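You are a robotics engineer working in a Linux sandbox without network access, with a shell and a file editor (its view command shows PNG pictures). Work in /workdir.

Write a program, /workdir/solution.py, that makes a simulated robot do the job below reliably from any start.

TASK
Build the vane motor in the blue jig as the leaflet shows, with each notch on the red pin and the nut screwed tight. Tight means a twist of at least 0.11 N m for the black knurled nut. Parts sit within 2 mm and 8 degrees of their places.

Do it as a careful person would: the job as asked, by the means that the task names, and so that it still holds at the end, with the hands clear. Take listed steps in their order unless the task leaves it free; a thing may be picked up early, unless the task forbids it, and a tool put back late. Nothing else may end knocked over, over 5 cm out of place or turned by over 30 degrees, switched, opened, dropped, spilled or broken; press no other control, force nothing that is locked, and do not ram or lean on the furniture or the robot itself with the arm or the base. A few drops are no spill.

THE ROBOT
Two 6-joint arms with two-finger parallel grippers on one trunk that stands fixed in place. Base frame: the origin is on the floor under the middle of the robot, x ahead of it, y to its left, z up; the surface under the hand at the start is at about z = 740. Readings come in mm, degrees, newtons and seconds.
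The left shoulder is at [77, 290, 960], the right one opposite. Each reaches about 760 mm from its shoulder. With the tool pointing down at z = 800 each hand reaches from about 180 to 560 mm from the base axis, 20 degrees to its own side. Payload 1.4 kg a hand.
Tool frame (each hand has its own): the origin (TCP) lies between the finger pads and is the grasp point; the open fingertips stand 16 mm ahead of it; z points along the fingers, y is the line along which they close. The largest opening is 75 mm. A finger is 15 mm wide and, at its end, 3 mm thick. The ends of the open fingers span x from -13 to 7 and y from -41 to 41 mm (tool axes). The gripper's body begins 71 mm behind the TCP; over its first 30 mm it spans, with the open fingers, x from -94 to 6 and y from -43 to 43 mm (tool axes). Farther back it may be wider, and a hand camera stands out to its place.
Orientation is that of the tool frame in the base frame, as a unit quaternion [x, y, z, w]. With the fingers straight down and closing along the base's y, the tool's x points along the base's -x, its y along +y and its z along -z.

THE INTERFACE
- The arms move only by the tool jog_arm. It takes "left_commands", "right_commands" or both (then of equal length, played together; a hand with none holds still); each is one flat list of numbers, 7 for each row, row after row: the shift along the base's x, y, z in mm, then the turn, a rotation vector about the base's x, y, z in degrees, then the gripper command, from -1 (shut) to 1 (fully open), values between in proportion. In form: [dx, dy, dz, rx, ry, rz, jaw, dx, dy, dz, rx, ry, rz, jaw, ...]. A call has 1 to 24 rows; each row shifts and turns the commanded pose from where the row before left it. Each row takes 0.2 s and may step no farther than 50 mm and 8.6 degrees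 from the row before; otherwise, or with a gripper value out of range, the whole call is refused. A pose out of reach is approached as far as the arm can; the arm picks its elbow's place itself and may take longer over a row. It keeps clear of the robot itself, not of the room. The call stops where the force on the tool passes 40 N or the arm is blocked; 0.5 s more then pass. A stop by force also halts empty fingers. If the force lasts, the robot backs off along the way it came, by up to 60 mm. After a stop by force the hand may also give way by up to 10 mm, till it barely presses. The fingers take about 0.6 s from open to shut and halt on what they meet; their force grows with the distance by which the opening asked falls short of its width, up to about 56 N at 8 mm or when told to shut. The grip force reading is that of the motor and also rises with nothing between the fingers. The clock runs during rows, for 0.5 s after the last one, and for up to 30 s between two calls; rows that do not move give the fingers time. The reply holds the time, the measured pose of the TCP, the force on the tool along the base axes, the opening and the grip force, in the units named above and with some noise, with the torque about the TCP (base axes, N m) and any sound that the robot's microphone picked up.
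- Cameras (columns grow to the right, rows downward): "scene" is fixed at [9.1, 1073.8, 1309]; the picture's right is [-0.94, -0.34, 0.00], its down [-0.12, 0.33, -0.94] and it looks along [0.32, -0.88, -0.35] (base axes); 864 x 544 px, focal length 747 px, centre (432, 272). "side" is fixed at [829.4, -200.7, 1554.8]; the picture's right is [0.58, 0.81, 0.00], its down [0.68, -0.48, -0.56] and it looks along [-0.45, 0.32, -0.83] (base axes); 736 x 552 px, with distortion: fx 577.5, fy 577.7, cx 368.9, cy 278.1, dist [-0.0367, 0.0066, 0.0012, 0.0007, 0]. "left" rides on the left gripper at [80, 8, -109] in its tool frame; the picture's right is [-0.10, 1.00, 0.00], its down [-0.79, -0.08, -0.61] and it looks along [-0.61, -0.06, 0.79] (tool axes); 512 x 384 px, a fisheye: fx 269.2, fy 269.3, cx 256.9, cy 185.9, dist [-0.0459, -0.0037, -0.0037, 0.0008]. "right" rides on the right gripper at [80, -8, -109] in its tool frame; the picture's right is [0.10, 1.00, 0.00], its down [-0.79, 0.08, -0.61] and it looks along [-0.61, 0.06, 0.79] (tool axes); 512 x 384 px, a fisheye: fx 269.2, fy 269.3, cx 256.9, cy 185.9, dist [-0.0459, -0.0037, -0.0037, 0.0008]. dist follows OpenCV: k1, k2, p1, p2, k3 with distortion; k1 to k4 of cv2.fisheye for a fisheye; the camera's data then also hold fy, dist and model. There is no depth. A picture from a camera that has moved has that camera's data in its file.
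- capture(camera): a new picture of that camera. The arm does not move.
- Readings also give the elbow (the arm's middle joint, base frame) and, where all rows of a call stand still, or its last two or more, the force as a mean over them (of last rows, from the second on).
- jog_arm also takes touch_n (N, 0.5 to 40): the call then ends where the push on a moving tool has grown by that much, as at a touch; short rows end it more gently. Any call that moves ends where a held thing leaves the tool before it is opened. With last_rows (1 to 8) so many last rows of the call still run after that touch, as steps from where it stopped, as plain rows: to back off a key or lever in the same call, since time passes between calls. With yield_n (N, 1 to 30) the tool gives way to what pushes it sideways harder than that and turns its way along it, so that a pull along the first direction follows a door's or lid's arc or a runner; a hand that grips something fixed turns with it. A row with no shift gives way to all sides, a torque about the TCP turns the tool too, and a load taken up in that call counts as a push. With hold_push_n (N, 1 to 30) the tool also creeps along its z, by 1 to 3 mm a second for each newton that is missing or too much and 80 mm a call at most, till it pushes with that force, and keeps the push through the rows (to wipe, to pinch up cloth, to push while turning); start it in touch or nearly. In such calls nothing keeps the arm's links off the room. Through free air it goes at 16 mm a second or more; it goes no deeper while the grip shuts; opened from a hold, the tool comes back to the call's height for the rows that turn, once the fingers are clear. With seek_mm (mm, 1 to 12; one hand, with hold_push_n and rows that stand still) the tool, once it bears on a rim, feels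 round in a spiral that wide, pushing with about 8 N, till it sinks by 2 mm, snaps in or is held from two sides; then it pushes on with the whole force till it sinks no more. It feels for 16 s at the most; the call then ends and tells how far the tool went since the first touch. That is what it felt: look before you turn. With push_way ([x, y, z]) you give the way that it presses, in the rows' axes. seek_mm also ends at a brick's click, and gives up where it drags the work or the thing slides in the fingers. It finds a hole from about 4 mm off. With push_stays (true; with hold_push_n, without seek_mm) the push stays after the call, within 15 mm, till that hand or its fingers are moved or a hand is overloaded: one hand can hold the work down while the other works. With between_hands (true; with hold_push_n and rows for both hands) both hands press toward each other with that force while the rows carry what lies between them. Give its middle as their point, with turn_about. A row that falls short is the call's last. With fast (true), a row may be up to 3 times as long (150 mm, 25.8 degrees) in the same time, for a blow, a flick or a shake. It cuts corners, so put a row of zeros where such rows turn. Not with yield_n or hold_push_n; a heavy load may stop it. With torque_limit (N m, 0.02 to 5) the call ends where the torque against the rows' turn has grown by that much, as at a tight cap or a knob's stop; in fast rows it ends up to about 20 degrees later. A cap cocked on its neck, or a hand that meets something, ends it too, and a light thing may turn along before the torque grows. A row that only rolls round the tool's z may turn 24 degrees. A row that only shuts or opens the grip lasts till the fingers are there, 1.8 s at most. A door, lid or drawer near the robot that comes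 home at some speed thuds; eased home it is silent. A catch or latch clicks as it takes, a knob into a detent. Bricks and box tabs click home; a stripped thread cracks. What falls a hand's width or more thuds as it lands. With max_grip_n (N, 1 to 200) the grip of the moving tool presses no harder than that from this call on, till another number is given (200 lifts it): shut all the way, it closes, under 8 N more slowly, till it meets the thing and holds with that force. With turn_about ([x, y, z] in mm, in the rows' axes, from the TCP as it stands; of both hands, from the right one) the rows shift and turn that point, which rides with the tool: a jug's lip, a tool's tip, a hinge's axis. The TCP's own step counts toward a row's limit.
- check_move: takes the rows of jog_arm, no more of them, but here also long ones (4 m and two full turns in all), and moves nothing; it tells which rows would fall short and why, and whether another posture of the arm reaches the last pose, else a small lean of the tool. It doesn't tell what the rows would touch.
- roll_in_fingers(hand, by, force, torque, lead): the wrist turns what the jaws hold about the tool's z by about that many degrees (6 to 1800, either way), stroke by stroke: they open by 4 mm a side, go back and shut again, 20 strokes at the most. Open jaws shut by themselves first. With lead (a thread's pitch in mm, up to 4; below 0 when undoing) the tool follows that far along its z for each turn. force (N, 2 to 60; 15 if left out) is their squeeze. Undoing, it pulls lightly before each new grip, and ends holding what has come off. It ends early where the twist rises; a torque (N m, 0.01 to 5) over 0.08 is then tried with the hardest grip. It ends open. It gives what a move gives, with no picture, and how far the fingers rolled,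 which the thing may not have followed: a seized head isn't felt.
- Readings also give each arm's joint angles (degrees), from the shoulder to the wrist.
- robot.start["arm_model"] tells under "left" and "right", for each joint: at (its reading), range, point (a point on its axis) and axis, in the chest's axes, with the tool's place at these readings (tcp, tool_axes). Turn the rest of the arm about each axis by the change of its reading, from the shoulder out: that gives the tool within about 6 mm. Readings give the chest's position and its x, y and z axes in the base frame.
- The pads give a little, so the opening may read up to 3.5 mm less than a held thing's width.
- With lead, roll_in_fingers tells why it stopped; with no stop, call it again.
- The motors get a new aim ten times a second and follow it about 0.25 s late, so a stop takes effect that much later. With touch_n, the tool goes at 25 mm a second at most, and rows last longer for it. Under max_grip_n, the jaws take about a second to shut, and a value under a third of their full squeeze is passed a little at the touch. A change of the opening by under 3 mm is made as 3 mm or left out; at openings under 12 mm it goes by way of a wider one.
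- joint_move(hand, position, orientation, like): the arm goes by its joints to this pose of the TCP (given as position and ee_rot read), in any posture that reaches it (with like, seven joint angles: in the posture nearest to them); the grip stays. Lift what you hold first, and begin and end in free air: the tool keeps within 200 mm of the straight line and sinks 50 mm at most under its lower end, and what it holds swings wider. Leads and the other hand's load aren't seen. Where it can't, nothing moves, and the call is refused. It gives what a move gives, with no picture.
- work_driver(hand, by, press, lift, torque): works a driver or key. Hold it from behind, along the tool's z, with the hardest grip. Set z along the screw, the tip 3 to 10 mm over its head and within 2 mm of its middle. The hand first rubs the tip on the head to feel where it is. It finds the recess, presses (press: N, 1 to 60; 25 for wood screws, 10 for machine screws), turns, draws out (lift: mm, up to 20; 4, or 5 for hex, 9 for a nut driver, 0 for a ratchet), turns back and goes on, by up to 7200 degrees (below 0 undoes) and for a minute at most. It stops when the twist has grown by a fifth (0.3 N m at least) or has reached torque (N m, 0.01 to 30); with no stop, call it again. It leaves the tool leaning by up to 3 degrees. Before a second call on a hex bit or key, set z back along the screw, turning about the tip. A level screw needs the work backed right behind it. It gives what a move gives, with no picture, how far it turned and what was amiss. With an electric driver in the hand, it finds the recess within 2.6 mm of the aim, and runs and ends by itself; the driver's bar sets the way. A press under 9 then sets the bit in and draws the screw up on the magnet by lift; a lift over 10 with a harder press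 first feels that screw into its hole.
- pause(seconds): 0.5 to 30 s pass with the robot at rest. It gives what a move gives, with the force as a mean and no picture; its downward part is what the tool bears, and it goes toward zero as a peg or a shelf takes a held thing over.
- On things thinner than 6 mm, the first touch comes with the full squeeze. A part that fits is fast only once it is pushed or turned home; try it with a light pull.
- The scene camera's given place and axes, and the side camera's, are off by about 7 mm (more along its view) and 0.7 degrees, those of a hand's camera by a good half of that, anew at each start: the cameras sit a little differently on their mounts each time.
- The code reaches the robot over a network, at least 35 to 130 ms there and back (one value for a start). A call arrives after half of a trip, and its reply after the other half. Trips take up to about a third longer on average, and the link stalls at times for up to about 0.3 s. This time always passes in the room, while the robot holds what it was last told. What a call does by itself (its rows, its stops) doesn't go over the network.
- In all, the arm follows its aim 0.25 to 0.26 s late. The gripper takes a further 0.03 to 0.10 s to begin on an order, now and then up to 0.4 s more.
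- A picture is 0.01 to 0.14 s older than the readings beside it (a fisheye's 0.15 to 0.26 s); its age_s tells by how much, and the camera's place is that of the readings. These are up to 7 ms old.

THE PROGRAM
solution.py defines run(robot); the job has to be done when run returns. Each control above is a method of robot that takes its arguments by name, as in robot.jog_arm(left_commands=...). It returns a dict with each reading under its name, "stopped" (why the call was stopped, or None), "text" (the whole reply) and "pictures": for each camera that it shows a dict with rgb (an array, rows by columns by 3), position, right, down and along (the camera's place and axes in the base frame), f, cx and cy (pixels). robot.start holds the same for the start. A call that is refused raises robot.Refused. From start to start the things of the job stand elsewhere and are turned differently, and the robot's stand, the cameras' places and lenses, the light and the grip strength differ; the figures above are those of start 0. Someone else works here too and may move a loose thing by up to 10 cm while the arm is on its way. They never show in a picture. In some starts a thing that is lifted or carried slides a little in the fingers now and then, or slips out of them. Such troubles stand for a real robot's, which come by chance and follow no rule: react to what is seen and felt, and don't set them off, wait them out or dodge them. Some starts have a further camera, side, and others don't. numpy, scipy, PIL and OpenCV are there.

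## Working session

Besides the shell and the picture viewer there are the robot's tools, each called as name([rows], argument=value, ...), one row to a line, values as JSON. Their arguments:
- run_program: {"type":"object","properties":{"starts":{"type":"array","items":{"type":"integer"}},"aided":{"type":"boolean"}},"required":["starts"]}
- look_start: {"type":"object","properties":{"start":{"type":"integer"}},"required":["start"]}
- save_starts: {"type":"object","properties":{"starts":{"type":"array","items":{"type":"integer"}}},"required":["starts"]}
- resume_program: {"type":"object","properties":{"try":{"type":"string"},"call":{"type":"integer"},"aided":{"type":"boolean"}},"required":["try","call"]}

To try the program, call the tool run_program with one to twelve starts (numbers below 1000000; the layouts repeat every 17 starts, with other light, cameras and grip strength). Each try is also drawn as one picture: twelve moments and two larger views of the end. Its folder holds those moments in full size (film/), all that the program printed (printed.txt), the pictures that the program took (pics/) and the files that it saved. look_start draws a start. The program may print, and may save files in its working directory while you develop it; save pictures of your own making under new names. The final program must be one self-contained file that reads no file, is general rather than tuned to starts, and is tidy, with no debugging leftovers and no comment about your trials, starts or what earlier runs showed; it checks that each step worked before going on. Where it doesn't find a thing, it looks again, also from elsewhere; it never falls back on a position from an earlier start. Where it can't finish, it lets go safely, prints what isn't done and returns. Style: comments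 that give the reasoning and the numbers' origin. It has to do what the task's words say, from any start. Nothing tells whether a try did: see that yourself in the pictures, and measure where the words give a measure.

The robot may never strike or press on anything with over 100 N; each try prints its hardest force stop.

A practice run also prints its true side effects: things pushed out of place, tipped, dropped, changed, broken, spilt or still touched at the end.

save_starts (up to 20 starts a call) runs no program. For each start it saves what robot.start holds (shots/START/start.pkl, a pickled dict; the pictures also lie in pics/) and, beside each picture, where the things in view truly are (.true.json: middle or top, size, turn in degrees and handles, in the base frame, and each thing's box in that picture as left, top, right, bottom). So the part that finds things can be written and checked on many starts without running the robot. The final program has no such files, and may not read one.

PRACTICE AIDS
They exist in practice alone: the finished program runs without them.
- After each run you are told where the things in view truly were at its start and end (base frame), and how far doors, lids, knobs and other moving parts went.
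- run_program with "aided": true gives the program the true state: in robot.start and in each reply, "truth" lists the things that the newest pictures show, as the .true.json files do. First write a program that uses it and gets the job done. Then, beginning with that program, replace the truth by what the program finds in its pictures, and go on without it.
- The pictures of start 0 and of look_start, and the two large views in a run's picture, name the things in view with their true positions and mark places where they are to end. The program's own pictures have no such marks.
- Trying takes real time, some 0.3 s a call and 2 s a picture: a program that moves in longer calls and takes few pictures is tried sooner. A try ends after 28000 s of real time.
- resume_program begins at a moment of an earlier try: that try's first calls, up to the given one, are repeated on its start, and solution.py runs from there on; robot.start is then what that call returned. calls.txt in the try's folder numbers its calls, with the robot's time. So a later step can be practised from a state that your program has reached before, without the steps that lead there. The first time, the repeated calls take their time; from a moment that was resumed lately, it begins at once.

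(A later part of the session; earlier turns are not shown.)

```bash
cd /workdir && cat src/c_arm.py src/d_bench.py
```

```text
# ---------------------------------------------------------------- the arms

JOINTS = [0, 1, 3, 4, 5, 6]  # of the seven that the robot lists, one is fixed
SHOULDER, WRIST = 1, [3, 4, 5]
# How far friction lets each joint trail its aim, measured by small steps; each arm refines it.
TRAIL = np.radians([0.25, 0.75, 0.6, 0.45, 0.5, 0.35])
# A pulse of one row moves a wrist joint once it passes the trail, then by 1 / 2.3 of the rest.
PULSE_GAIN = 2.3
STIFFNESS = np.array([80, 80, 80, 40, 10, 10]) * 1000.0  # N mm per radian, from the force readings
SAFE = TABLE + 100  # the tallest thing, the finished motor, stands 88 mm high
# The robot lets no corner of the open fingers, the gripper or the camera come
# nearer than x = 163 under z = 850, where its own beam is (found with check_move).
BEAM_X, BEAM_Z = 163 + 4, 850 + 4
HAND = np.array([[x, side * y, z, 1] for side in (1, -1) for x, y, z in (
    (7, 44, 16), (-6, 44, 16), (7, 56, -35), (-60, 56, -35), (10, 65, -50), (-98, 65, -50),
    (104, 18, -118), (95, 18, -97))]).T
# An arm's unknown errors, in this order, and how large each tends to be.
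OFFSET, SAG, BASE, EYE = slice(0, 6), slice(6, 12), slice(12, 15), slice(15, 21)
ERROR_SIZES = np.r_[np.radians([2.5] * 6), np.radians([0.01, 0.3, 0.3, 0.6, 0.6, 0.01]) / 100,
                    [8, 5, 5], spread(4, 0.4)]


class Kinematics:
    """Where one arm's tool is for given joint readings, as the motors have it and in truth."""

    def __init__(self, start, hand):
        self.hand, self.side = hand, 1 if hand == 'left' else -1
        model, camera = start['arm_model'][hand], start['pictures'][hand]
        chest = pose(start['chest position'], squared(start['chest axes']))
        self.zero = np.radians(model['at'])[JOINTS]
        self.limits = np.radians(model['range'])[JOINTS].T
        self.pivots = carry(chest, model['point'])[JOINTS]
        axes = np.array(model['axis'])[JOINTS] @ chest[:3, :3].T
        self.axes = axes / np.linalg.norm(axes, axis=1)[:, None]
        self.home = chest @ pose(model['tcp'], squared(model['tool_axes']))
        self.mount = inverse(self.home) @ pose(
            camera['position'], squared([camera['right'], camera['down'], camera['along']]))
        self.errors = np.zeros(len(ERROR_SIZES))

    def chain(self, joints):
        """The tool's pose by the model, and its twist for a unit turn of each joint."""
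        turns, pivots = rotation(self.axes * (joints - self.zero)[..., None]), self.pivots[..., None]
        links = pose((pivots - turns @ pivots)[..., 0], turns)
        frames = np.stack(list(itertools.accumulate(np.moveaxis(links, -3, 0), np.matmul)), -3)
        tool = frames[..., -1, :, :] @ self.home
        axes = frames[..., :3, :3] @ self.axes[..., None]
        arms = (frames[..., :3, :3] @ pivots)[..., 0] + frames[..., :3, 3] - tool[..., None, :3, 3]
        return tool, np.concatenate([skew(arms) @ axes, axes], -2)[..., 0].swapaxes(-1, -2)

    def solve(self, frame, joints):
        """Joint angles for a pose, starting from the given ones, and whether they reach it."""
        weight = np.array([1, 1, 1, 200, 200, 200])
        for _ in range(16):
            tool, slopes = self.chain(joints)
            error, slopes = (gap(tool, frame) * weight)[..., None], slopes.swapaxes(-1, -2) * weight
            size = np.linalg.norm(error, axis=-2, keepdims=True)
            if size.max() < 0.02:
                break
            normal = slopes @ slopes.swapaxes(-1, -2) + np.eye(6) * np.minimum(100, 5 * size)
            step = np.linalg.solve(normal, slopes @ error)[..., 0]
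            step *= 0.6 / np.maximum(0.6, np.abs(step).max(-1, keepdims=True))
            joints = np.clip(joints + step, *self.limits)
        return joints, size[..., 0, 0] < 0.02

    def levers(self, joints):
        """The lever of the hand's weight about each joint; the weight sits 100 mm behind the TCP."""
        tool, slopes = self.chain(joints)
        return -(slopes[..., :3, :] + 100 * skew(tool[..., :3, 2]) @ slopes[..., 3:, :])[..., 2, :]

    def true_joints(self, joints):
        joints = joints + self.errors[OFFSET]
        return joints + self.errors[SAG] * self.levers(joints)

    def truly(self, joints):
        return pose(self.errors[BASE]) @ self.chain(self.true_joints(joints))[0]

    def eye(self):
        """The camera in the tool frame."""
        return moved(self.mount, self.errors[EYE])

    def joints_for(self, frames):
        """The readings at which the tool is truly at these poses, and the degrees left to any limit.

        Those are -inf where a pose is out of reach. The elbow counts as at its limit when it is
        bent by 12 degrees: a straighter arm cannot be steered along its length.
        """
        way = frames[..., :2, 3] - self.pivots[0, :2]
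        azimuth = np.degrees(np.arctan2(way[..., 1], way[..., 0]))
        roll = wrapped(heading(frames) - azimuth)
        guess = np.stack(np.broadcast_arrays(-self.side * azimuth, 40, 75, 60, 90, self.side * roll), -1)
        joints, reached = self.solve(pose(-self.errors[BASE]) @ frames, np.radians(guess))
        joints = joints - self.errors[SAG] * self.levers(joints) - self.errors[OFFSET]
        low = np.maximum(self.limits[0], np.radians([-180, -180, 12, -180, 0, -180]))
        room = np.degrees(np.minimum(joints - low, self.limits[1] - joints).min(-1))
        hand = self.chain(joints)[0] @ HAND
        clear = ((hand[..., 0, :] > BEAM_X) | (hand[..., 2, :] > BEAM_Z)).all(-1)
        return joints, np.where(reached & clear, room, -np.inf)

    def reaching(self, frame):
        """The readings for a pose; if it is too far the wrist leans in, if too near the hand moves out."""
        joints, room = self.joints_for(frame)
        if room > 1:
            return joints
        way = np.r_[frame[:2, 3] - self.pivots[0, :2], 0]
        axis = np.cross(way, UP) / np.linalg.norm(way)
        changes = [change for size in np.r_[0.5:6:0.5, 6:45:3] for change in (
            np.r_[0, 0, 0, np.radians(size) * axis], [2 * size, 0, 0, 0, 0, 0],
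            np.r_[0, 0, 0, np.radians(size) * UP], np.r_[0, 0, 0, np.radians(-size) * UP])]
        joints, room = self.joints_for(moved(frame, np.array(changes)))
        if room.max() <= 1:
            raise Trouble(f'the {self.hand} arm cannot reach {frame[:3, 3].round()}')
        return joints[np.argmax(room > 1)]

    def straight(self, start, goal):
        """Joint waypoints, 20 mm apart, of the straight way between two poses."""
        twist = gap(start, goal)
        count = int(np.linalg.norm(twist[:3]) / 20) + 1
        return [self.reaching(moved(start, twist * (k + 1) / count)) for k in range(count)]


class Arm(Kinematics):
    """Moves one arm. Every move is laid out in joint angles, because friction acts joint by joint."""

    def __init__(self, robot, hand):
        super().__init__(robot.start, hand)
        self.robot, self.rows = robot, []
        self.aim, self.jaw, self.load = self.zero.copy(), 1.0, 0.0
        self.bias, self.trail = np.zeros(6), TRAIL.copy()  # bias: against unmodelled weight
        self.breakaway = TRAIL[WRIST]
        self.note(robot.start)

    def note(self, reply):
        """Keeps the readings of a reply: the angles, good to 0.06 degrees, refined by the pose."""
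        self.reply = reply
        listed = np.radians(reply[self.hand + '_joint angles'])[JOINTS]
        read = pose(reply[self.hand + '_position'], Rotation.from_quat(reply[self.hand + '_ee_rot']).as_matrix())
        tool, slopes = self.chain(listed)
        weight = np.radians(0.06) / spread(0.15, 0.06)
        error, slopes = gap(tool, read) * weight, slopes * weight[:, None]
        self.joints = listed + np.linalg.solve(slopes.T @ slopes + np.eye(6), slopes.T @ error)
        self.opening = reply[self.hand + '_grip_width']

    def tool(self):
        return self.truly(self.joints)

    def slopes_at(self, point):
        """The twist of a point of the tool for a unit turn of each joint."""
        tool, slopes = self.chain(self.true_joints(self.joints))
        return lever(tool[:3, :3] @ point) @ slopes

    def resting(self, joints):
        """The aims that hold the joints there, midway in their friction, with the load in the hand."""
        return joints + self.bias + self.load * self.chain(joints)[1][..., 2, :] / STIFFNESS

    def queue(self, aims):
        """Adds rows that take the command through these joint aims; a step over the limits is split."""
        for aim in np.clip(aims, *self.limits):
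            whole = gap(self.chain(self.aim)[0], self.chain(aim)[0])
            count = int(max(np.linalg.norm(whole[:3]) / 48, np.degrees(np.linalg.norm(whole[3:])) / 8.3)) + 1
            frames = self.chain(np.linspace(self.aim, aim, count + 1))[0]
            self.rows += [[*step[:3], *np.degrees(step[3:]), self.jaw]
                          for step in gap(frames[:-1], frames[1:]).round(9)]
            self.aim = aim

    def play(self, **options):
        """Sends the queued rows."""
        rows, self.rows = self.rows, []
        for first in range(0, len(rows), 24):
            commands = {self.hand + '_commands': np.ravel(rows[first:first + 24]).tolist()}
            self.note(self.robot.jog_arm(**commands, **options))
            if self.reply['stopped'] or 'out of reach' in self.reply['text']:
                why = self.reply['stopped'] or 'out of reach'
                print('!! STOP call', LOG.base + len(LOG.log), [line for line in self.reply['text'].split('\n') if not line.startswith(('left_', 'right_', 'chest'))])  # DEBUG
                self.regain()
                raise Trouble(f'the {self.hand} arm fell short: {why}')

    def regain(self):
        """After a stop the robot's command is unknown; a joint move to the present pose sets it anew."""
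        self.aim = self.joints.copy()
        try:
            self.note(self.robot.joint_move(hand=self.hand, position=self.reply[self.hand + '_position'],
                                            orientation=self.reply[self.hand + '_ee_rot']))
        except self.robot.Refused as refusal:
            print('  refused', refusal)  # DEBUG
            pass

    def glide(self, path, speed):
        """Queues a ride through joint aims at up to speed (mm/s; 4 mm count as a degree of the tool).

        It always ends at 30 mm/s, so that the joints always trail alike when they stop.
        """
        path = np.array([self.aim, *path])
        twists = (self.chain((path[1:] + path[:-1]) / 2)[1] @ np.diff(path, axis=0)[..., None])[..., 0]
        lengths = np.maximum(np.linalg.norm(twists[:, :3], axis=1), 4 * np.degrees(np.linalg.norm(twists[:, 3:], axis=1)))
        marks = np.r_[0, np.cumsum(lengths + 1e-3)]
        for count in itertools.count(1):
            row = np.arange(count)
            pace = np.minimum(np.minimum(12 + 10 * row, 6 + 7 * row[::-1]), 0.2 * speed)
            if pace.sum() >= marks[-1]:
                break
        at = np.cumsum(pace) / pace.sum() * marks[-1]
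        self.queue(np.stack([np.interp(at, marks, column) for column in path.T], 1))

    def follow(self, path, speed=160, free=True):
        """Goes through joint waypoints, each aim leading by what its joint trails.

        free: nothing is touched, so a joint that was running at the end shows by its miss
        how far off its lead is.
        """
        path = np.array([self.joints, *path])
        steps = np.diff(path, axis=0)
        lead = self.trail * np.tanh(3 * steps / self.trail)
        self.queue([self.resting(path[0]) + lead[0]])
        self.glide(self.resting(path[1:]) + lead, speed)
        self.queue([self.aim] * 2)
        self.play()
        miss = np.clip(path[-1] - self.joints, -0.01, 0.01) * (free & (np.abs(steps[-1]) > 1.2 * self.trail))
        self.bias += 0.2 * miss
        self.trail = np.clip(self.trail + 0.2 * miss * np.sign(steps[-1]), 0.5 * TRAIL, 2 * TRAIL)
        LOG.notes.append(('follow', len(LOG.log), steps[-1], path[-1] - self.joints, self.bias.copy(), self.trail.copy(), free, self.load))  # DEBUG

    def line(self, goal, speed=80, free=True):
        """Moves the tool straight to a pose."""
        self.follow(self.straight(self.tool(), goal), speed, free)

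    def drop_in(self, goal):
        """Comes down onto a pose anew from 10 mm above: a short, direct move would end in a jump."""
        self.follow([self.reaching(raised(goal, 10)), self.reaching(goal)], 60)

    def travel(self, goal, hang=0.0):
        """Goes up to the safe height, across by the joints and down. hang: of a load, under the tips."""
        level = SAFE + 18 + hang
        start = self.tool()
        if apart(start, goal) < 20 and np.linalg.norm(gap(start, goal)[3:]) < 0.15:
            return self.line(goal, 120)
        over = raised(goal, max(0, level - goal[2, 3]))
        path = self.straight(start, raised(start, max(0, level - start[2, 3])))
        for joints in np.linspace(path[-1], self.reaching(over), 9)[1:]:
            between = self.truly(joints)
            path.append(self.reaching(raised(between, max(0, level - between[2, 3]))))
        self.follow(path + self.straight(over, goal) * int(over[2, 3] > goal[2, 3]))

    def peck(self, goal, point, depth, lift):
        """Brings a point of the tool down onto its goal, aiming depth (mm) beyond it.

        Friction makes a slow push end in a jump of millimetres, but a short pulse moves a
        wrist joint by tenths. So the wrist aims the point (after a lift, if it rests on something)
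        and then the shoulder alone comes down. Each millimetre of depth presses with 0.4 N.
        """
        slopes, used = self.slopes_at(point), [SHOULDER, *WRIST]
        error = gap(self.tool() @ pose(point), goal @ pose(point))
        step, start = np.zeros(6), self.joints
        step[used] = np.linalg.solve(slopes[[0, 1, 2, 5]][:, used], error[[0, 1, 2, 5]])
        taps = np.clip(step[WRIST], -0.025, 0.025)
        down = np.eye(6)[SHOULDER] * -np.sign(slopes[2, SHOULDER])
        high = self.resting(start) - lift * down * (self.trail + np.radians(0.8))
        self.queue([high] * (2 if lift else 1))
        high[WRIST] += taps
        pulse = high.copy()
        pulse[WRIST] += self.breakaway * np.tanh(taps / 0.0007) + (PULSE_GAIN - 1) * taps
        low = high.copy()
        low[SHOULDER] = (self.resting(start) + step + down * (self.trail + depth / abs(slopes[2, SHOULDER])))[SHOULDER]
        self.queue([pulse, high, (high + low) / 2, low, low, low])
        self.play()
        # What a tap fell short by shows how much of the pulse went into breaking away.
        short = (taps - (self.joints - start)[WRIST]) * np.sign(taps) * (np.abs(taps) > 0.001)
        self.breakaway = np.clip(self.breakaway + np.clip(0.7 * short, -0.003, 0.003), 0.002, 0.03)
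        LOG.notes.append(('peck', len(LOG.log), step, self.joints - start, self.breakaway.copy()))  # DEBUG

    def set_jaw(self, opening):
        """Sets the opening for the next rows; the 75 mm span the command's range in proportion."""
        self.jaw = opening / 37.5 - 1

    def grip(self, opening):
        """Queues taking the strain off the joints, so that nothing jumps, and then moving the fingers."""
        self.queue([self.resting(self.joints)])
        self.set_jaw(opening)
        self.queue([self.aim] * 2)

    def look(self):
        return Picture(self, self.robot.capture(camera=self.hand)['pictures'][self.hand])


# ---------------------------------------------------------------- finding things, and calibrating on the jig

CELL = 1.5  # of the maps of the bench
GRID = np.stack(np.meshgrid(np.arange(100, 760, CELL), np.arange(-440, 440, CELL), [0.0],
                            indexing='ij'), -1)[:, :, 0]
ON_BENCH = spread([6, 6, 2.5], [0.6, 0.6, 6])  # doubt about a thing that stands on the bench


def ring(inner, outer, length=0, yaw=0):
    """A kernel that averages over a ring, or with a length over a band round a line."""
    line = np.arange(-int((outer + length / 2) / CELL), int((outer + length / 2) / CELL) + 1) * CELL
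    place = (line[:, None] + 1j * line) * np.exp(-1j * np.radians(yaw))
    distance = np.hypot(np.maximum(np.abs(place.real) - length / 2, 0), place.imag)
    kernel = (distance >= inner) & (distance <= outer)
    return np.float32(kernel / kernel.sum()), np.angle(place)


class Map:
    """A picture laid onto the level plane at some height over the bench.

    Colours are logarithms relative to the green bench's, so light and colour cast drop out.
    """

    def __init__(self, picture, height):
        pixels = picture.project(GRID + UP * (TABLE + height))
        self.rgb = sample(picture.rgb, pixels)
        # What lies far off or at a slant is too coarse to count much.
        far = np.linalg.norm(GRID + UP * TABLE - picture.camera[:3, 3], axis=2)
        self.weight = sample(picture.free, pixels) * np.float32(np.minimum(300 / far, 1) ** 4)
        colour = np.log(self.rgb + 8)
        near = self.weight > 0.5 * self.weight.max()
        if near.any():
            green = 2 * colour[..., 1] - colour[..., 0] - colour[..., 2]
            colour -= np.median(colour[near & (green >= np.percentile(green[near], 75))], axis=0)
        self.light = colour.mean(2)
        self.warm = colour[..., 0] - colour[..., 2]
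        self.bare = np.float32((self.light < 0.45) & (np.abs(self.warm) < 0.2))
        self.edges = edge_field(self.rgb, 0.8)

    def mean(self, layer, *band):
        kernel = ring(*band)[0]
        seen = self.weight > 0
        return (cv2.filter2D(layer * seen, -1, kernel)
                / np.maximum(cv2.filter2D(np.float32(seen), -1, kernel), 0.6))

    def circle(self, radius):
        """Near 1 at the middle of a circular edge of this radius."""
        kernel, angle = ring(radius - CELL / 2, radius + CELL / 2)
        edges = self.edges * (self.weight > 0)[..., None]
        return -(cv2.filter2D(edges[..., 0], -1, np.float32(kernel * np.cos(2 * angle)))
                 - cv2.filter2D(edges[..., 1], -1, np.float32(kernel * np.sin(2 * angle))))


# For each shape: the height of its top face, and how much each place of a map looks like it.
# The rotor's slots are edges that run across a circle of 14 mm, and so count below zero.
LOOKS = {
    JIG: (15, lambda m: ramp(m.mean(m.warm, 50, 75) - m.mean(m.warm, 0, 40), 0.1, 1.5)),
    HOLDER: (15, lambda m: np.max([m.mean(m.light, 0, 20, 145, yaw) - m.mean(np.abs(m.light), 34, 44, 145, yaw)
                                   for yaw in range(0, 180, 12)], axis=0) * 1.5),
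    LOWER_PLATE: (10, lambda m: m.circle(29) * ramp(m.mean(m.warm, 17, 26), 0.1, 0.4)),
    BEARING: (8, lambda m: m.circle(14) * ramp(m.mean(m.warm, 8.5, 11.5) - m.mean(m.warm, 17, 22), 0, 0.2)
              * ramp(m.mean(m.warm, 17, 25), 0.6, 0.3)),
    CYLINDER: (24, lambda m: (m.circle(29) + cv2.dilate(m.circle(22.4), np.ones((3, 3)))) / 2
               * ramp(m.mean(np.abs(m.warm), 17, 27), 0.5, 0.2)),
    ROTOR: (49.5, lambda m: (m.circle(19.7) - m.circle(14)) * ramp(np.abs(m.mean(m.warm, 8, 18)), 0.6, 0.3)),
    NUT: (16, lambda m: m.circle(13.4) * ramp(m.mean(m.light, 0, 12), 0.1, -0.4)),
}
LOOKS[UPPER_PLATE] = LOOKS[LOWER_PLATE]


def candidates(shape, pictures, count, taken=()):
    """The places that look most like the shape in all the pictures together."""
    height, likeness = LOOKS[shape]
    score = weight = 0
    for picture in pictures:
        view = Map(picture, height)
        like = likeness(view)
        if shape.radius < 30:  # the leaflet's drawings of parts have no bench round them
            like = like * ramp(view.mean(view.bare, 32, 48), 0.15, 0.4)
        # The widening lets pictures agree that are a few millimetres at odds.
        score = score + cv2.dilate(np.float32(like), np.ones((3, 3))) * view.weight
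        weight = weight + view.weight
    score = cv2.GaussianBlur(score / (weight + 0.3), (0, 0), 1.2)
    for thing in taken:
        if thing.frame[2, 3] < TABLE + 7:
            score[thing.shape.covers(carry(inverse(thing.frame), GRID))] = 0
    places = []
    while len(places) < count and score.max() > 0.1:
        place = GRID.reshape(-1, 3)[score.argmax()]
        places.append((score.max(), upright(*place[:2], TABLE)))
        score[np.linalg.norm(GRID - place, axis=2) < min(1.6 * shape.radius, 70)] = 0
    return places


class Calibration:
    """Works out both arms' errors, and the jig's place, from pictures of the jig and the fingers."""

    def __init__(self, arms):
        self.arms, self.jig, self.sightings = arms, None, []

    def add(self, picture, fit, of_jig):
        seen = inverse(picture.camera) @ fit.frame
        # Neighbouring samples err alike, hence 1.5 pixels where each is good to a fifth.
        noise = 1.5 ** 2 * np.linalg.inv(fit.information + np.diag(1 / spread(50, 20) ** 2))
        self.sightings.append((picture.arm, picture.joints, seen, noise, of_jig))
        for _ in range(2 if len(self.sightings) > 12 else 4):
            self.improve()
        picture.locate()

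    def improve(self):
        """One Gauss-Newton step for the errors of both arms and the jig's x, y and yaw."""
        size = len(ERROR_SIZES)
        prior = 1 / np.r_[ERROR_SIZES, ERROR_SIZES, 100, 100, 1] ** 2
        normal = np.diag(prior)
        pull = -prior * np.r_[self.arms[0].errors, self.arms[1].errors, 0, 0, 0]
        for arm, joints, seen, noise, of_jig in self.sightings:
            tool = arm.truly(joints)
            camera = tool @ arm.eye()
            thing = camera @ seen
            slopes = np.zeros((6, len(prior)))
            own = slopes[:, size * self.arms.index(arm):]
            own[:, EYE] = lever(thing[:3, 3] - camera[:3, 3]) @ np.kron(np.eye(2), tool[:3, :3])
            if of_jig:
                turns = lever(thing[:3, 3] - tool[:3, 3]) @ arm.chain(arm.true_joints(joints))[1]
                own[:, OFFSET], own[:, SAG], own[:3, BASE] = turns, turns * arm.levers(joints), np.eye(3)
                slopes[[0, 1, 5], [-3, -2, -1]] = -1
                noise = noise + np.radians(0.15) ** 2 * turns @ turns.T  # the joints' play
            error = gap(thing, self.jig if of_jig else tool)
            weight = np.linalg.inv(noise + np.diag(spread(0.25, 0.1) ** 2))
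            normal += slopes.T @ weight @ slopes
            pull += slopes.T @ weight @ error
        step = np.linalg.solve(normal, pull)
        for arm, change in zip(self.arms, (step[:size], step[size:-3])):
            arm.errors = arm.errors + change
        if self.jig is not None:
            self.jig = moved(self.jig, np.r_[step[-3:-1], 0, 0, 0, step[-1]])

    def see_fingers(self, picture):
        """The open fingers' outline tells where the camera sits on the hand."""
        picture.locate()
        guesses = [picture.tool @ pose((x, y, 0)) for x in (-3, 0, 3) for y in (-3, 0, 3)]
        fit = best_fit(picture.fingers, guesses, picture, spread(4, 0.5), reach=6)
        if fit.support > 0.6:
            self.add(picture, fit, False)
        return fit

    def see_jig(self, picture, guesses):
        """Fits the jig where the arm's errors are still large; it must show its red pin."""
        picture.locate()
        fit = best_fit(JIG, guesses, picture, spread(15, 3), reach=6)
        pin = picture.colours(carry(fit.frame, [[*RED_PIN, z] for z in range(30, 62, 4)]))
        red = (pin[:, 0] > 1.15 * pin[:, 1]).mean()
        if fit.count < 200 or fit.support < 0.5 or red < 0.3:
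            return None
        if self.jig is None:
            self.jig = upright(*fit.frame[:2, 3], TABLE, yaw_of(fit.frame))
        self.add(picture, fit, True)
        return fit

    def seek_jig(self, picture):
        """Looks for the jig anywhere in one picture, or near its place once that is known."""
        picture.locate()
        if self.jig is not None:
            known = any(arm is picture.arm and of_jig for arm, *_, of_jig in self.sightings)
            if picture.shows(carry(self.jig, JIG.points)).mean() < 0.5:
                return None
            return self.see_jig(picture, search(JIG, self.jig, [picture], 14 if known else 50, 2.5,
                                                (0,) if known else (-5, 0, 5))[:2])
        for _, place in candidates(JIG, [picture], 2):
            found = search(JIG, place, [picture], 15, 2.5, range(0, 180, 5))[:2]
            fit = self.see_jig(picture, [f @ upright(0, 0, 0, yaw) for f in found for yaw in (0, 180)])
            if fit:
                return fit
        return None
```

```bash
cd /workdir && cat src/e_plan.py src/f_survey.py
```

```text
# ---------------------------------------------------------------- planning the grips

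class Part:
    """How a shape is held.

    width: across the fingers. tips: how far the fingertips stay over its foot. top: where the
    gripped wall ends. period: the turn after which it is the same again (0 if it is round).
    weight: in N, from its size and its metal.
    """

    def __init__(self, width, tips, top, period, weight):
        self.width, self.tips, self.top, self.period, self.weight = width, tips, top, period, weight
        self.wide, self.ajar = min(75, width + 14), width + 8  # the openings to take it and to let go


PARTS = {BEARING: Part(28, 3, 8, 0, 0.3), LOWER_PLATE: Part(58, 3, 10, 360, 2), UPPER_PLATE: Part(58, 3, 10, 360, 2),
         CYLINDER: Part(58, 12, 24, 360, 2), ROTOR: Part(39.4, 35, 49.5, 90, 2.2), VANE: Part(4, 17, 23, 180, 0),
         NUT: Part(26.8, 7, 16, 0, 0.4)}
LEANS = (-8, 0, 8, 16, 24, 30, 36)  # beyond these the camera comes down among the parts
YAW_STEP = 6


class Seat:
    """Where a thing is to go, with some heights over that place.

    clear: its foot passes over all that is near. gate: it meets the first close fit.
    loose: it may be let go. aim: the hand makes for this; 4 mm too deep press it down with 2 N.
    play: how far it can be off at the gate, along its x and y.
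    """

    def __init__(self, frame, clear=0.0, gate=0.0, loose=1.5, aim=-4.0, play=(0.6, 0.6)):
        self.frame, self.clear, self.gate, self.loose, self.aim, self.play = frame, clear, gate, loose, aim, play

    def at(self, frame):
        return Seat(frame, self.clear, self.gate, self.loose, self.aim, self.play)


class Way:
    """One move of a thing: one of its grips, and the seat, turned the way that the thing arrives."""

    def __init__(self, cost, thing, grips, grip, seat):
        self.cost, self.thing, self.grips, self.grip, self.seat = cost, thing, grips, grip, seat
        self.arm, self.hold = grips.kinds[grip[0]][0], grips.holds[grip]  # hold: the tool in the thing's frame


class Grips:
    """All the ways to hold one shape: a row for each arm and lean, a column for each yaw."""

    def __init__(self, arms, shape):
        self.shape, self.part = shape, PARTS[shape]
        self.step = 180 if shape is VANE else YAW_STEP
        # A round thing touches each finger along one upright line. A leaning finger reaches
        # lowest with its front corner, so that line is brought nearer to it. A flat vane can
        # be held by either corner, which keeps the fingers away from the rotor's shaft.
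        self.kinds = [(arm, lean, across) for arm in arms for lean in LEANS
                      for across in ((3, -3, 6, -5) if shape is VANE else (1 + lean / 12,))]
        self.holds = np.array([[self.hold(yaw, lean, across) for yaw in range(0, 360, self.step)]
                               for _, lean, across in self.kinds])

    def hold(self, yaw, lean, across):
        """across: where the thing's axis crosses the fingertips' edge, along the tool's x."""
        axes = tool_axes(yaw, lean)
        x, y, z = axes @ [across, 0, 16]
        return pose([-x, -y, self.part.tips - (z if self.shape is VANE else (TIPS @ axes[2]).min())], axes)

    def costs(self, frame, rises, opening, obstacles):
        """How awkward each grip is with the thing there and at these heights over it; inf if it can't be."""
        foot = raised(frame, rises[0])
        far = np.linalg.norm(obstacles[:, :2] - foot[:2, 3], axis=1)
        above = obstacles[:, 2] - foot[2, 3] - self.part.tips + 6 * (self.shape is VANE)
        # Near the tips the fingers are slim; the hand spreads out only higher up.
        near = np.r_[obstacles[(above > 0) & (far < np.minimum(opening / 2 + 35 + 3 * above, 200))], [[0, 0, 0]]]
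        table = []
        for (arm, lean, across), holds in zip(self.kinds, self.holds):
            joints, room = arm.joints_for(np.array([raised(frame, rise) @ holds for rise in rises]))
            cost = (ramp(np.degrees(joints[..., 2]), 50, 15) + ramp(room, 10, 3)).max(0) + abs(lean - 1) / 20
            cost += 0.4 * (abs(across) > 4)
            cost[room.min(0) < 3] = np.inf
            for k in np.flatnonzero(np.isfinite(cost)):
                points = carry(inverse(foot @ holds[k]), near)
                clear = min(Fingers(width).clearance(points) for width in (opening, self.part.width))
                cost[k] += 3 * ramp(clear, 6, 1.5) if clear > 1.5 else np.inf
            table.append(cost)
        return np.array(table)

    def taking(self, frame, obstacles):
        local = carry(inverse(frame), obstacles)
        covered = (self.shape.covers(local, -1) & (local[:, 2] > self.shape.high[2] + 3)).any()
        return self.costs(frame, (0, 20), self.part.wide, obstacles) + 10 * covered * (frame[2, 3] < TABLE + 10)

    def putting(self, seat, obstacles):
        return self.costs(seat.frame, (max(1.5, seat.aim), seat.clear + 6), self.part.ajar, obstacles)

    def turns(self):
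        """The shifts of the columns that leave the thing as it is."""
        return range(0, 360 // self.step, max(1, self.part.period // self.step))

    def best_way(self, thing, seat, taking, putting, turns):
        """The cheapest way by two tables of costs, with the seat turned by one of the given shifts."""
        total = np.array([taking + np.roll(putting, -turn, 1) for turn in turns])
        turn, kind, yaw = np.unravel_index(total.argmin(), total.shape)
        return Way(total.min(), thing, self, (kind, yaw), seat.at(seat.frame @ upright(0, 0, 0, turns[turn] * self.step)))

    def by_way_of(self, thing, stop, taking, stopping, putting):
        """The first leg of the cheapest way that sets the thing down at a stop and takes it anew."""
        putting = np.min([np.roll(putting, -turn, 1) for turn in self.turns()], axis=0)
        ways = []
        for turn in range(360 // self.step):
            ways.append(self.best_way(thing, stop, taking, stopping, [turn]))
            ways[-1].cost += (np.roll(stopping, -turn, 1) + putting).min()
        return min(ways, key=lambda way: way.cost)


# ---------------------------------------------------------------- what lies where

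# Poses from which the left hand sees its half of the bench: x, y, z, yaw and lean.
# They keep clear of a leaflet that stands as near as 500 mm. The right hand's are mirrored.
OVERVIEWS = ((250, 180, 950, 0, 0), (370, 160, 940, -10, 5), (450, 140, 930, -15, 15), (400, 60, 930, -35, 15))
PARKED = (250, 330, 950, 0, 0)
LOOSE = (HOLDER, LOWER_PLATE, UPPER_PLATE, BEARING, BEARING, CYLINDER, ROTOR, NUT)


def own_pose(arm, x, y, z, yaw, lean):
    return pose((x, y * arm.side, z), tool_axes(yaw * arm.side, lean))


def best_views(thing, pictures, count):
    """The pictures that show most of a thing from nearest by."""
    def merit(picture):
        shown = picture.shows(carry(thing.frame, thing.shape.points)).mean()
        return shown ** 2 / np.linalg.norm(picture.camera[:3, 3] - thing.frame[:3, 3]) ** 2
    return sorted(pictures, key=merit)[::-1][:count]


def locate(shape, guess, picture, span, yaws=(0,), blockers=()):
    """Fits a thing that stands on the bench within span of the guess, turned by about one of the yaws."""
    step = max(1.2, np.linalg.norm(picture.camera[:3, 3] - guess[:3, 3]) / 130)
    notched = shape in (LOWER_PLATE, UPPER_PLATE, CYLINDER)
    guesses = search(shape, guess, [picture], span, step, (0,) if notched else yaws)
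    fit = best_fit(shape, guesses[:3], picture, ON_BENCH, blockers=blockers)
    if notched and len(yaws) > 1:  # a notch is too small to be sought before the rim is found
        guesses = search(shape, fit.frame, [picture], 1, 1, yaws, 400)
        fit = best_fit(shape, guesses[:3], picture, ON_BENCH, blockers=blockers)
    return fit


def all_yaws(shape):
    if shape is HOLDER:
        return range(0, 360, 5)
    return range(0, PARTS[shape].period or 1, 3 if PARTS[shape].period == 360 else 10)


class Bench:
    """Keeps the jig, the parts in it, and the loose things."""

    def __init__(self, arms):
        self.arms, self.calibration = arms, Calibration(arms)
        self.loose, self.built = [], []
        self.holder, self.corners = None, None

    def stack(self, jig):
        """The parts built in so far, for a pose of the jig."""
        return [Thing(part.shape, jig @ part.frame) for part in self.built]

    def things(self, but=None):
        jig = self.calibration.jig
        return [Thing(JIG, jig), *self.stack(jig), *(t for t in self.loose if t is not but)]

    def obstacles(self, but=None):
        """Points on all things, and on a wall that leans as the leaflet does, just behind them all."""
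        wall = [[self.corners[1, 0] + 15 + 0.73 * height, y, TABLE + height]
                for height in range(0, 260, 10) for y in range(-300, 300, 15)]
        return np.concatenate([carry(t.frame, t.shape.seen_from(np.array([300, 0, 3000.0]))[0])
                               for t in self.things(but)] + [wall])

    def park(self, arm):
        if apart(arm.tool(), own_pose(arm, *PARKED)) > 40:
            arm.travel(own_pose(arm, *PARKED))

    def call(self, arm):
        """Makes room for one arm to work."""
        self.park(self.arms[arm is self.arms[0]])

    def overview(self, arm):
        self.call(arm)
        arm.set_jaw(75)
        pictures = []
        for view in OVERVIEWS:
            arm.travel(own_pose(arm, *view))
            pictures.append(arm.look())
        return pictures

    def calibrate(self, arm):
        """Takes pictures of the fingers and the jig from many sides; returns them all."""
        pictures = self.overview(arm)
        for picture in pictures:
            self.calibration.see_fingers(picture)
        for picture in pictures[::-1]:
            self.calibration.seek_jig(picture)
        if self.calibration.jig is None:
            return pictures
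        for view in self.views_of(arm, raised(self.calibration.jig, 20), 4):
            arm.travel(view)
            pictures.append(arm.look())
            fit = self.calibration.seek_jig(pictures[-1])
            print('  jig view', view[:3, 3].round(), fit and (fit.count, round(fit.support, 2), gap(fit.frame, self.calibration.jig)[:3].round(1)))  # DEBUG
        return pictures

    def views_of(self, arm, target, count):
        """Poses at a safe height that show the target beside the fingertips, from far-apart sides."""
        views = []
        for yaw in range(-135, 136, 15):
            for lean in (0, 15, 30):
                axes = tool_axes(yaw, lean)
                eye, sight = axes @ arm.mount[:3, 3], axes @ [-0.37, 0, 0.93]
                distance = (SAFE + 30 + eye[2] - target[2, 3]) / -sight[2]
                view = pose(target[:3, 3] - distance * sight - eye, axes)
                if arm.joints_for(view)[1] > 6:
                    views.append((yaw, lean, view))
        chosen = views[:1]
        while len(chosen) < min(count, len(views)):
            chosen.append(max(views, key=lambda v: min(np.hypot(v[0] - c[0], 2 * (v[1] - c[1])) for c in chosen)))
        return [view for *_, view in sorted(chosen, key=lambda v: v[0])]

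    def spot(self, shape, pictures, but=None):
        """The thing of this shape that the pictures show best and that is not known yet."""
        best, others = (0.2, None), [thing for thing in self.things(but) if thing.slot is None]
        for score, place in candidates(shape, pictures, 3, others):
            fits = [locate(shape, place, picture, 20 if shape is HOLDER else 6, all_yaws(shape), others)
                    for picture in best_views(Thing(shape, place), pictures, 2)]
            # From afar a bearing's rings blur into one another, but no other thing has their colours.
            merit = score + (score if shape is BEARING else np.mean([f.support for f in fits])) - 0.5
            if shape is LOWER_PLATE or shape is UPPER_PLATE:
                merit += (1 if shape is UPPER_PLATE else -1) * (self.pocket(fits[0].frame, pictures) - 0.5)
            print('   ', shape.name, place[:2, 3], round(score, 2), [(round(f.support, 2), round(yaw_of(f.frame))) for f in fits], round(merit, 2))  # DEBUG
            if merit > best[0]:
                fit = max(fits, key=lambda f: f.support)
                best = merit, fit.frame if fit.support > 0.6 else place
        return best[1]

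    @staticmethod
    def pocket(frame, pictures):
        """How well the rim of a bearing pocket shows on a plate."""
        return np.mean([Fit(UPPER_PLATE, frame, [picture], ON_BENCH).support_of(3)
                        for picture in best_views(Thing(UPPER_PLATE, frame), pictures, 3)])

    def survey(self):
        """Calibrates both arms and finds every loose thing."""
        pictures = [picture for arm in self.arms for picture in self.calibrate(arm)]
        if self.calibration.jig is None:
            raise Trouble('the jig is not in sight')
        for picture in pictures:
            picture.locate()
        for shape in LOOSE:
            frame = self.spot(shape, pictures)
            if frame is None:
                raise Trouble(f'the {shape.name} is not in sight')
            self.loose.append(Thing(shape, upright(*frame[:2, 3], TABLE, yaw_of(frame))))
        points = np.concatenate([carry(thing.frame, thing.shape.points) for thing in self.things()])
        self.corners = np.array([points.min(0), points.max(0)])  # all within is the green bench
        self.holder = self.loose[0]
        self.loose += [Thing(VANE, None, slot) for slot in VANE_SLOTS]
        self.update(self.holder, self.holder.frame)

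    def update(self, thing, frame):
        """Stands a thing upright at a fitted pose, by the least turn that its symmetry allows."""
        period = 360 if thing is self.holder else PARTS[thing.shape].period
        turn = wrapped(yaw_of(frame) - yaw_of(thing.frame), period) if period else 0
        thing.frame = upright(*frame[:3, 3], yaw_of(thing.frame) + turn)
        for vane in self.loose:
            if vane.slot is not None:
                vane.frame = self.holder.frame @ upright(vane.slot, 0, 4, 90)

    def check(self, thing, picture, span, turned=False):
        """Fits a thing again near its known place, and tells whether it is there."""
        if thing is self.holder or thing.slot is not None:
            # The holder's long edges fix a vane far better than its own short ones do.
            vanes = [vane for vane in self.loose if vane.slot is not None]
            shape = Shape('holder', *HOLDER.prisms, *(Prism((4, 10), 4, 27, (vane.slot, 0)) for vane in vanes))
            others = [other for other in self.things(self.holder) if other not in vanes]
            thing, fit = self.holder, locate(shape, self.holder.frame, picture, span,
                                             (-6, -3, 0, 3, 6) if turned else (0,), others)
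        else:
            fit = locate(thing.shape, thing.frame, picture, span,
                         all_yaws(thing.shape) if turned else (0,), self.things(thing))
        print('   check', thing.shape.name, fit.count, round(fit.support, 2), report(gap(thing.frame, fit.frame)), 'z', round(fit.frame[2, 3], 1))  # DEBUG
        there = fit.support > 0.55 and fit.count > 20
        if there:
            self.update(thing, fit.frame)
        return there

    def check_round(self, thing, picture):
        """Like check, from higher up; the neighbours are fitted too, so that the fingers can avoid them."""
        for other in self.loose:
            near = apart(other.frame, thing.frame) < 70 + other.shape.radius
            if near and other is not thing and other.slot is None and (other is not self.holder or thing.slot is None):
                self.check(other, picture, 14)
        return self.check(thing, picture, 16, True)

    def seek(self, thing):
        """Looks for a thing that has been moved: first round its last place, then all over the bench."""
        thing = thing if thing.slot is None else self.holder
        arms = sorted(self.arms, key=lambda arm: -arm.side * thing.frame[1, 3])
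        pictures = []
        for near, arm in itertools.product((True, False), arms):
            self.call(arm)
            for view in self.views_of(arm, thing.frame, 3) if near else [own_pose(arm, *v) for v in OVERVIEWS]:
                arm.set_jaw(75)
                arm.travel(view)
                pictures.append(arm.look())
            frame = self.spot(thing.shape, pictures, thing) if pictures else None
            if frame is not None:
                return self.update(thing, upright(*frame[:2, 3], TABLE, yaw_of(frame)))
        raise Trouble(f'the {thing.shape.name} is not in sight')

    def stops(self, thing):
        """Free places on the bench, well apart, where a thing can be set down for a while."""
        places = GRID[::8, ::8].reshape(-1, 3)
        places = places[((places > self.corners[0] + 25) & (places < self.corners[1] - 25))[:, :2].all(1)]
        for other in self.things(thing):
            places = places[~other.shape.covers(carry(inverse(other.frame), places), thing.shape.radius + 20)]
        # Both arms reach best about 350 mm ahead of the robot, midway between them.
        chosen = []
        for place in sorted(places, key=lambda place: np.hypot(place[0] - 350, place[1] / 2)):
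            if len(chosen) < 8 and all(np.linalg.norm(place - other) > 60 for other in chosen):
                chosen.append(place)
        return [upright(*place[:2], TABLE, yaw) for place in chosen
                for yaw in ((0, 45, 90, 135) if thing.shape is VANE else (0,))]
```

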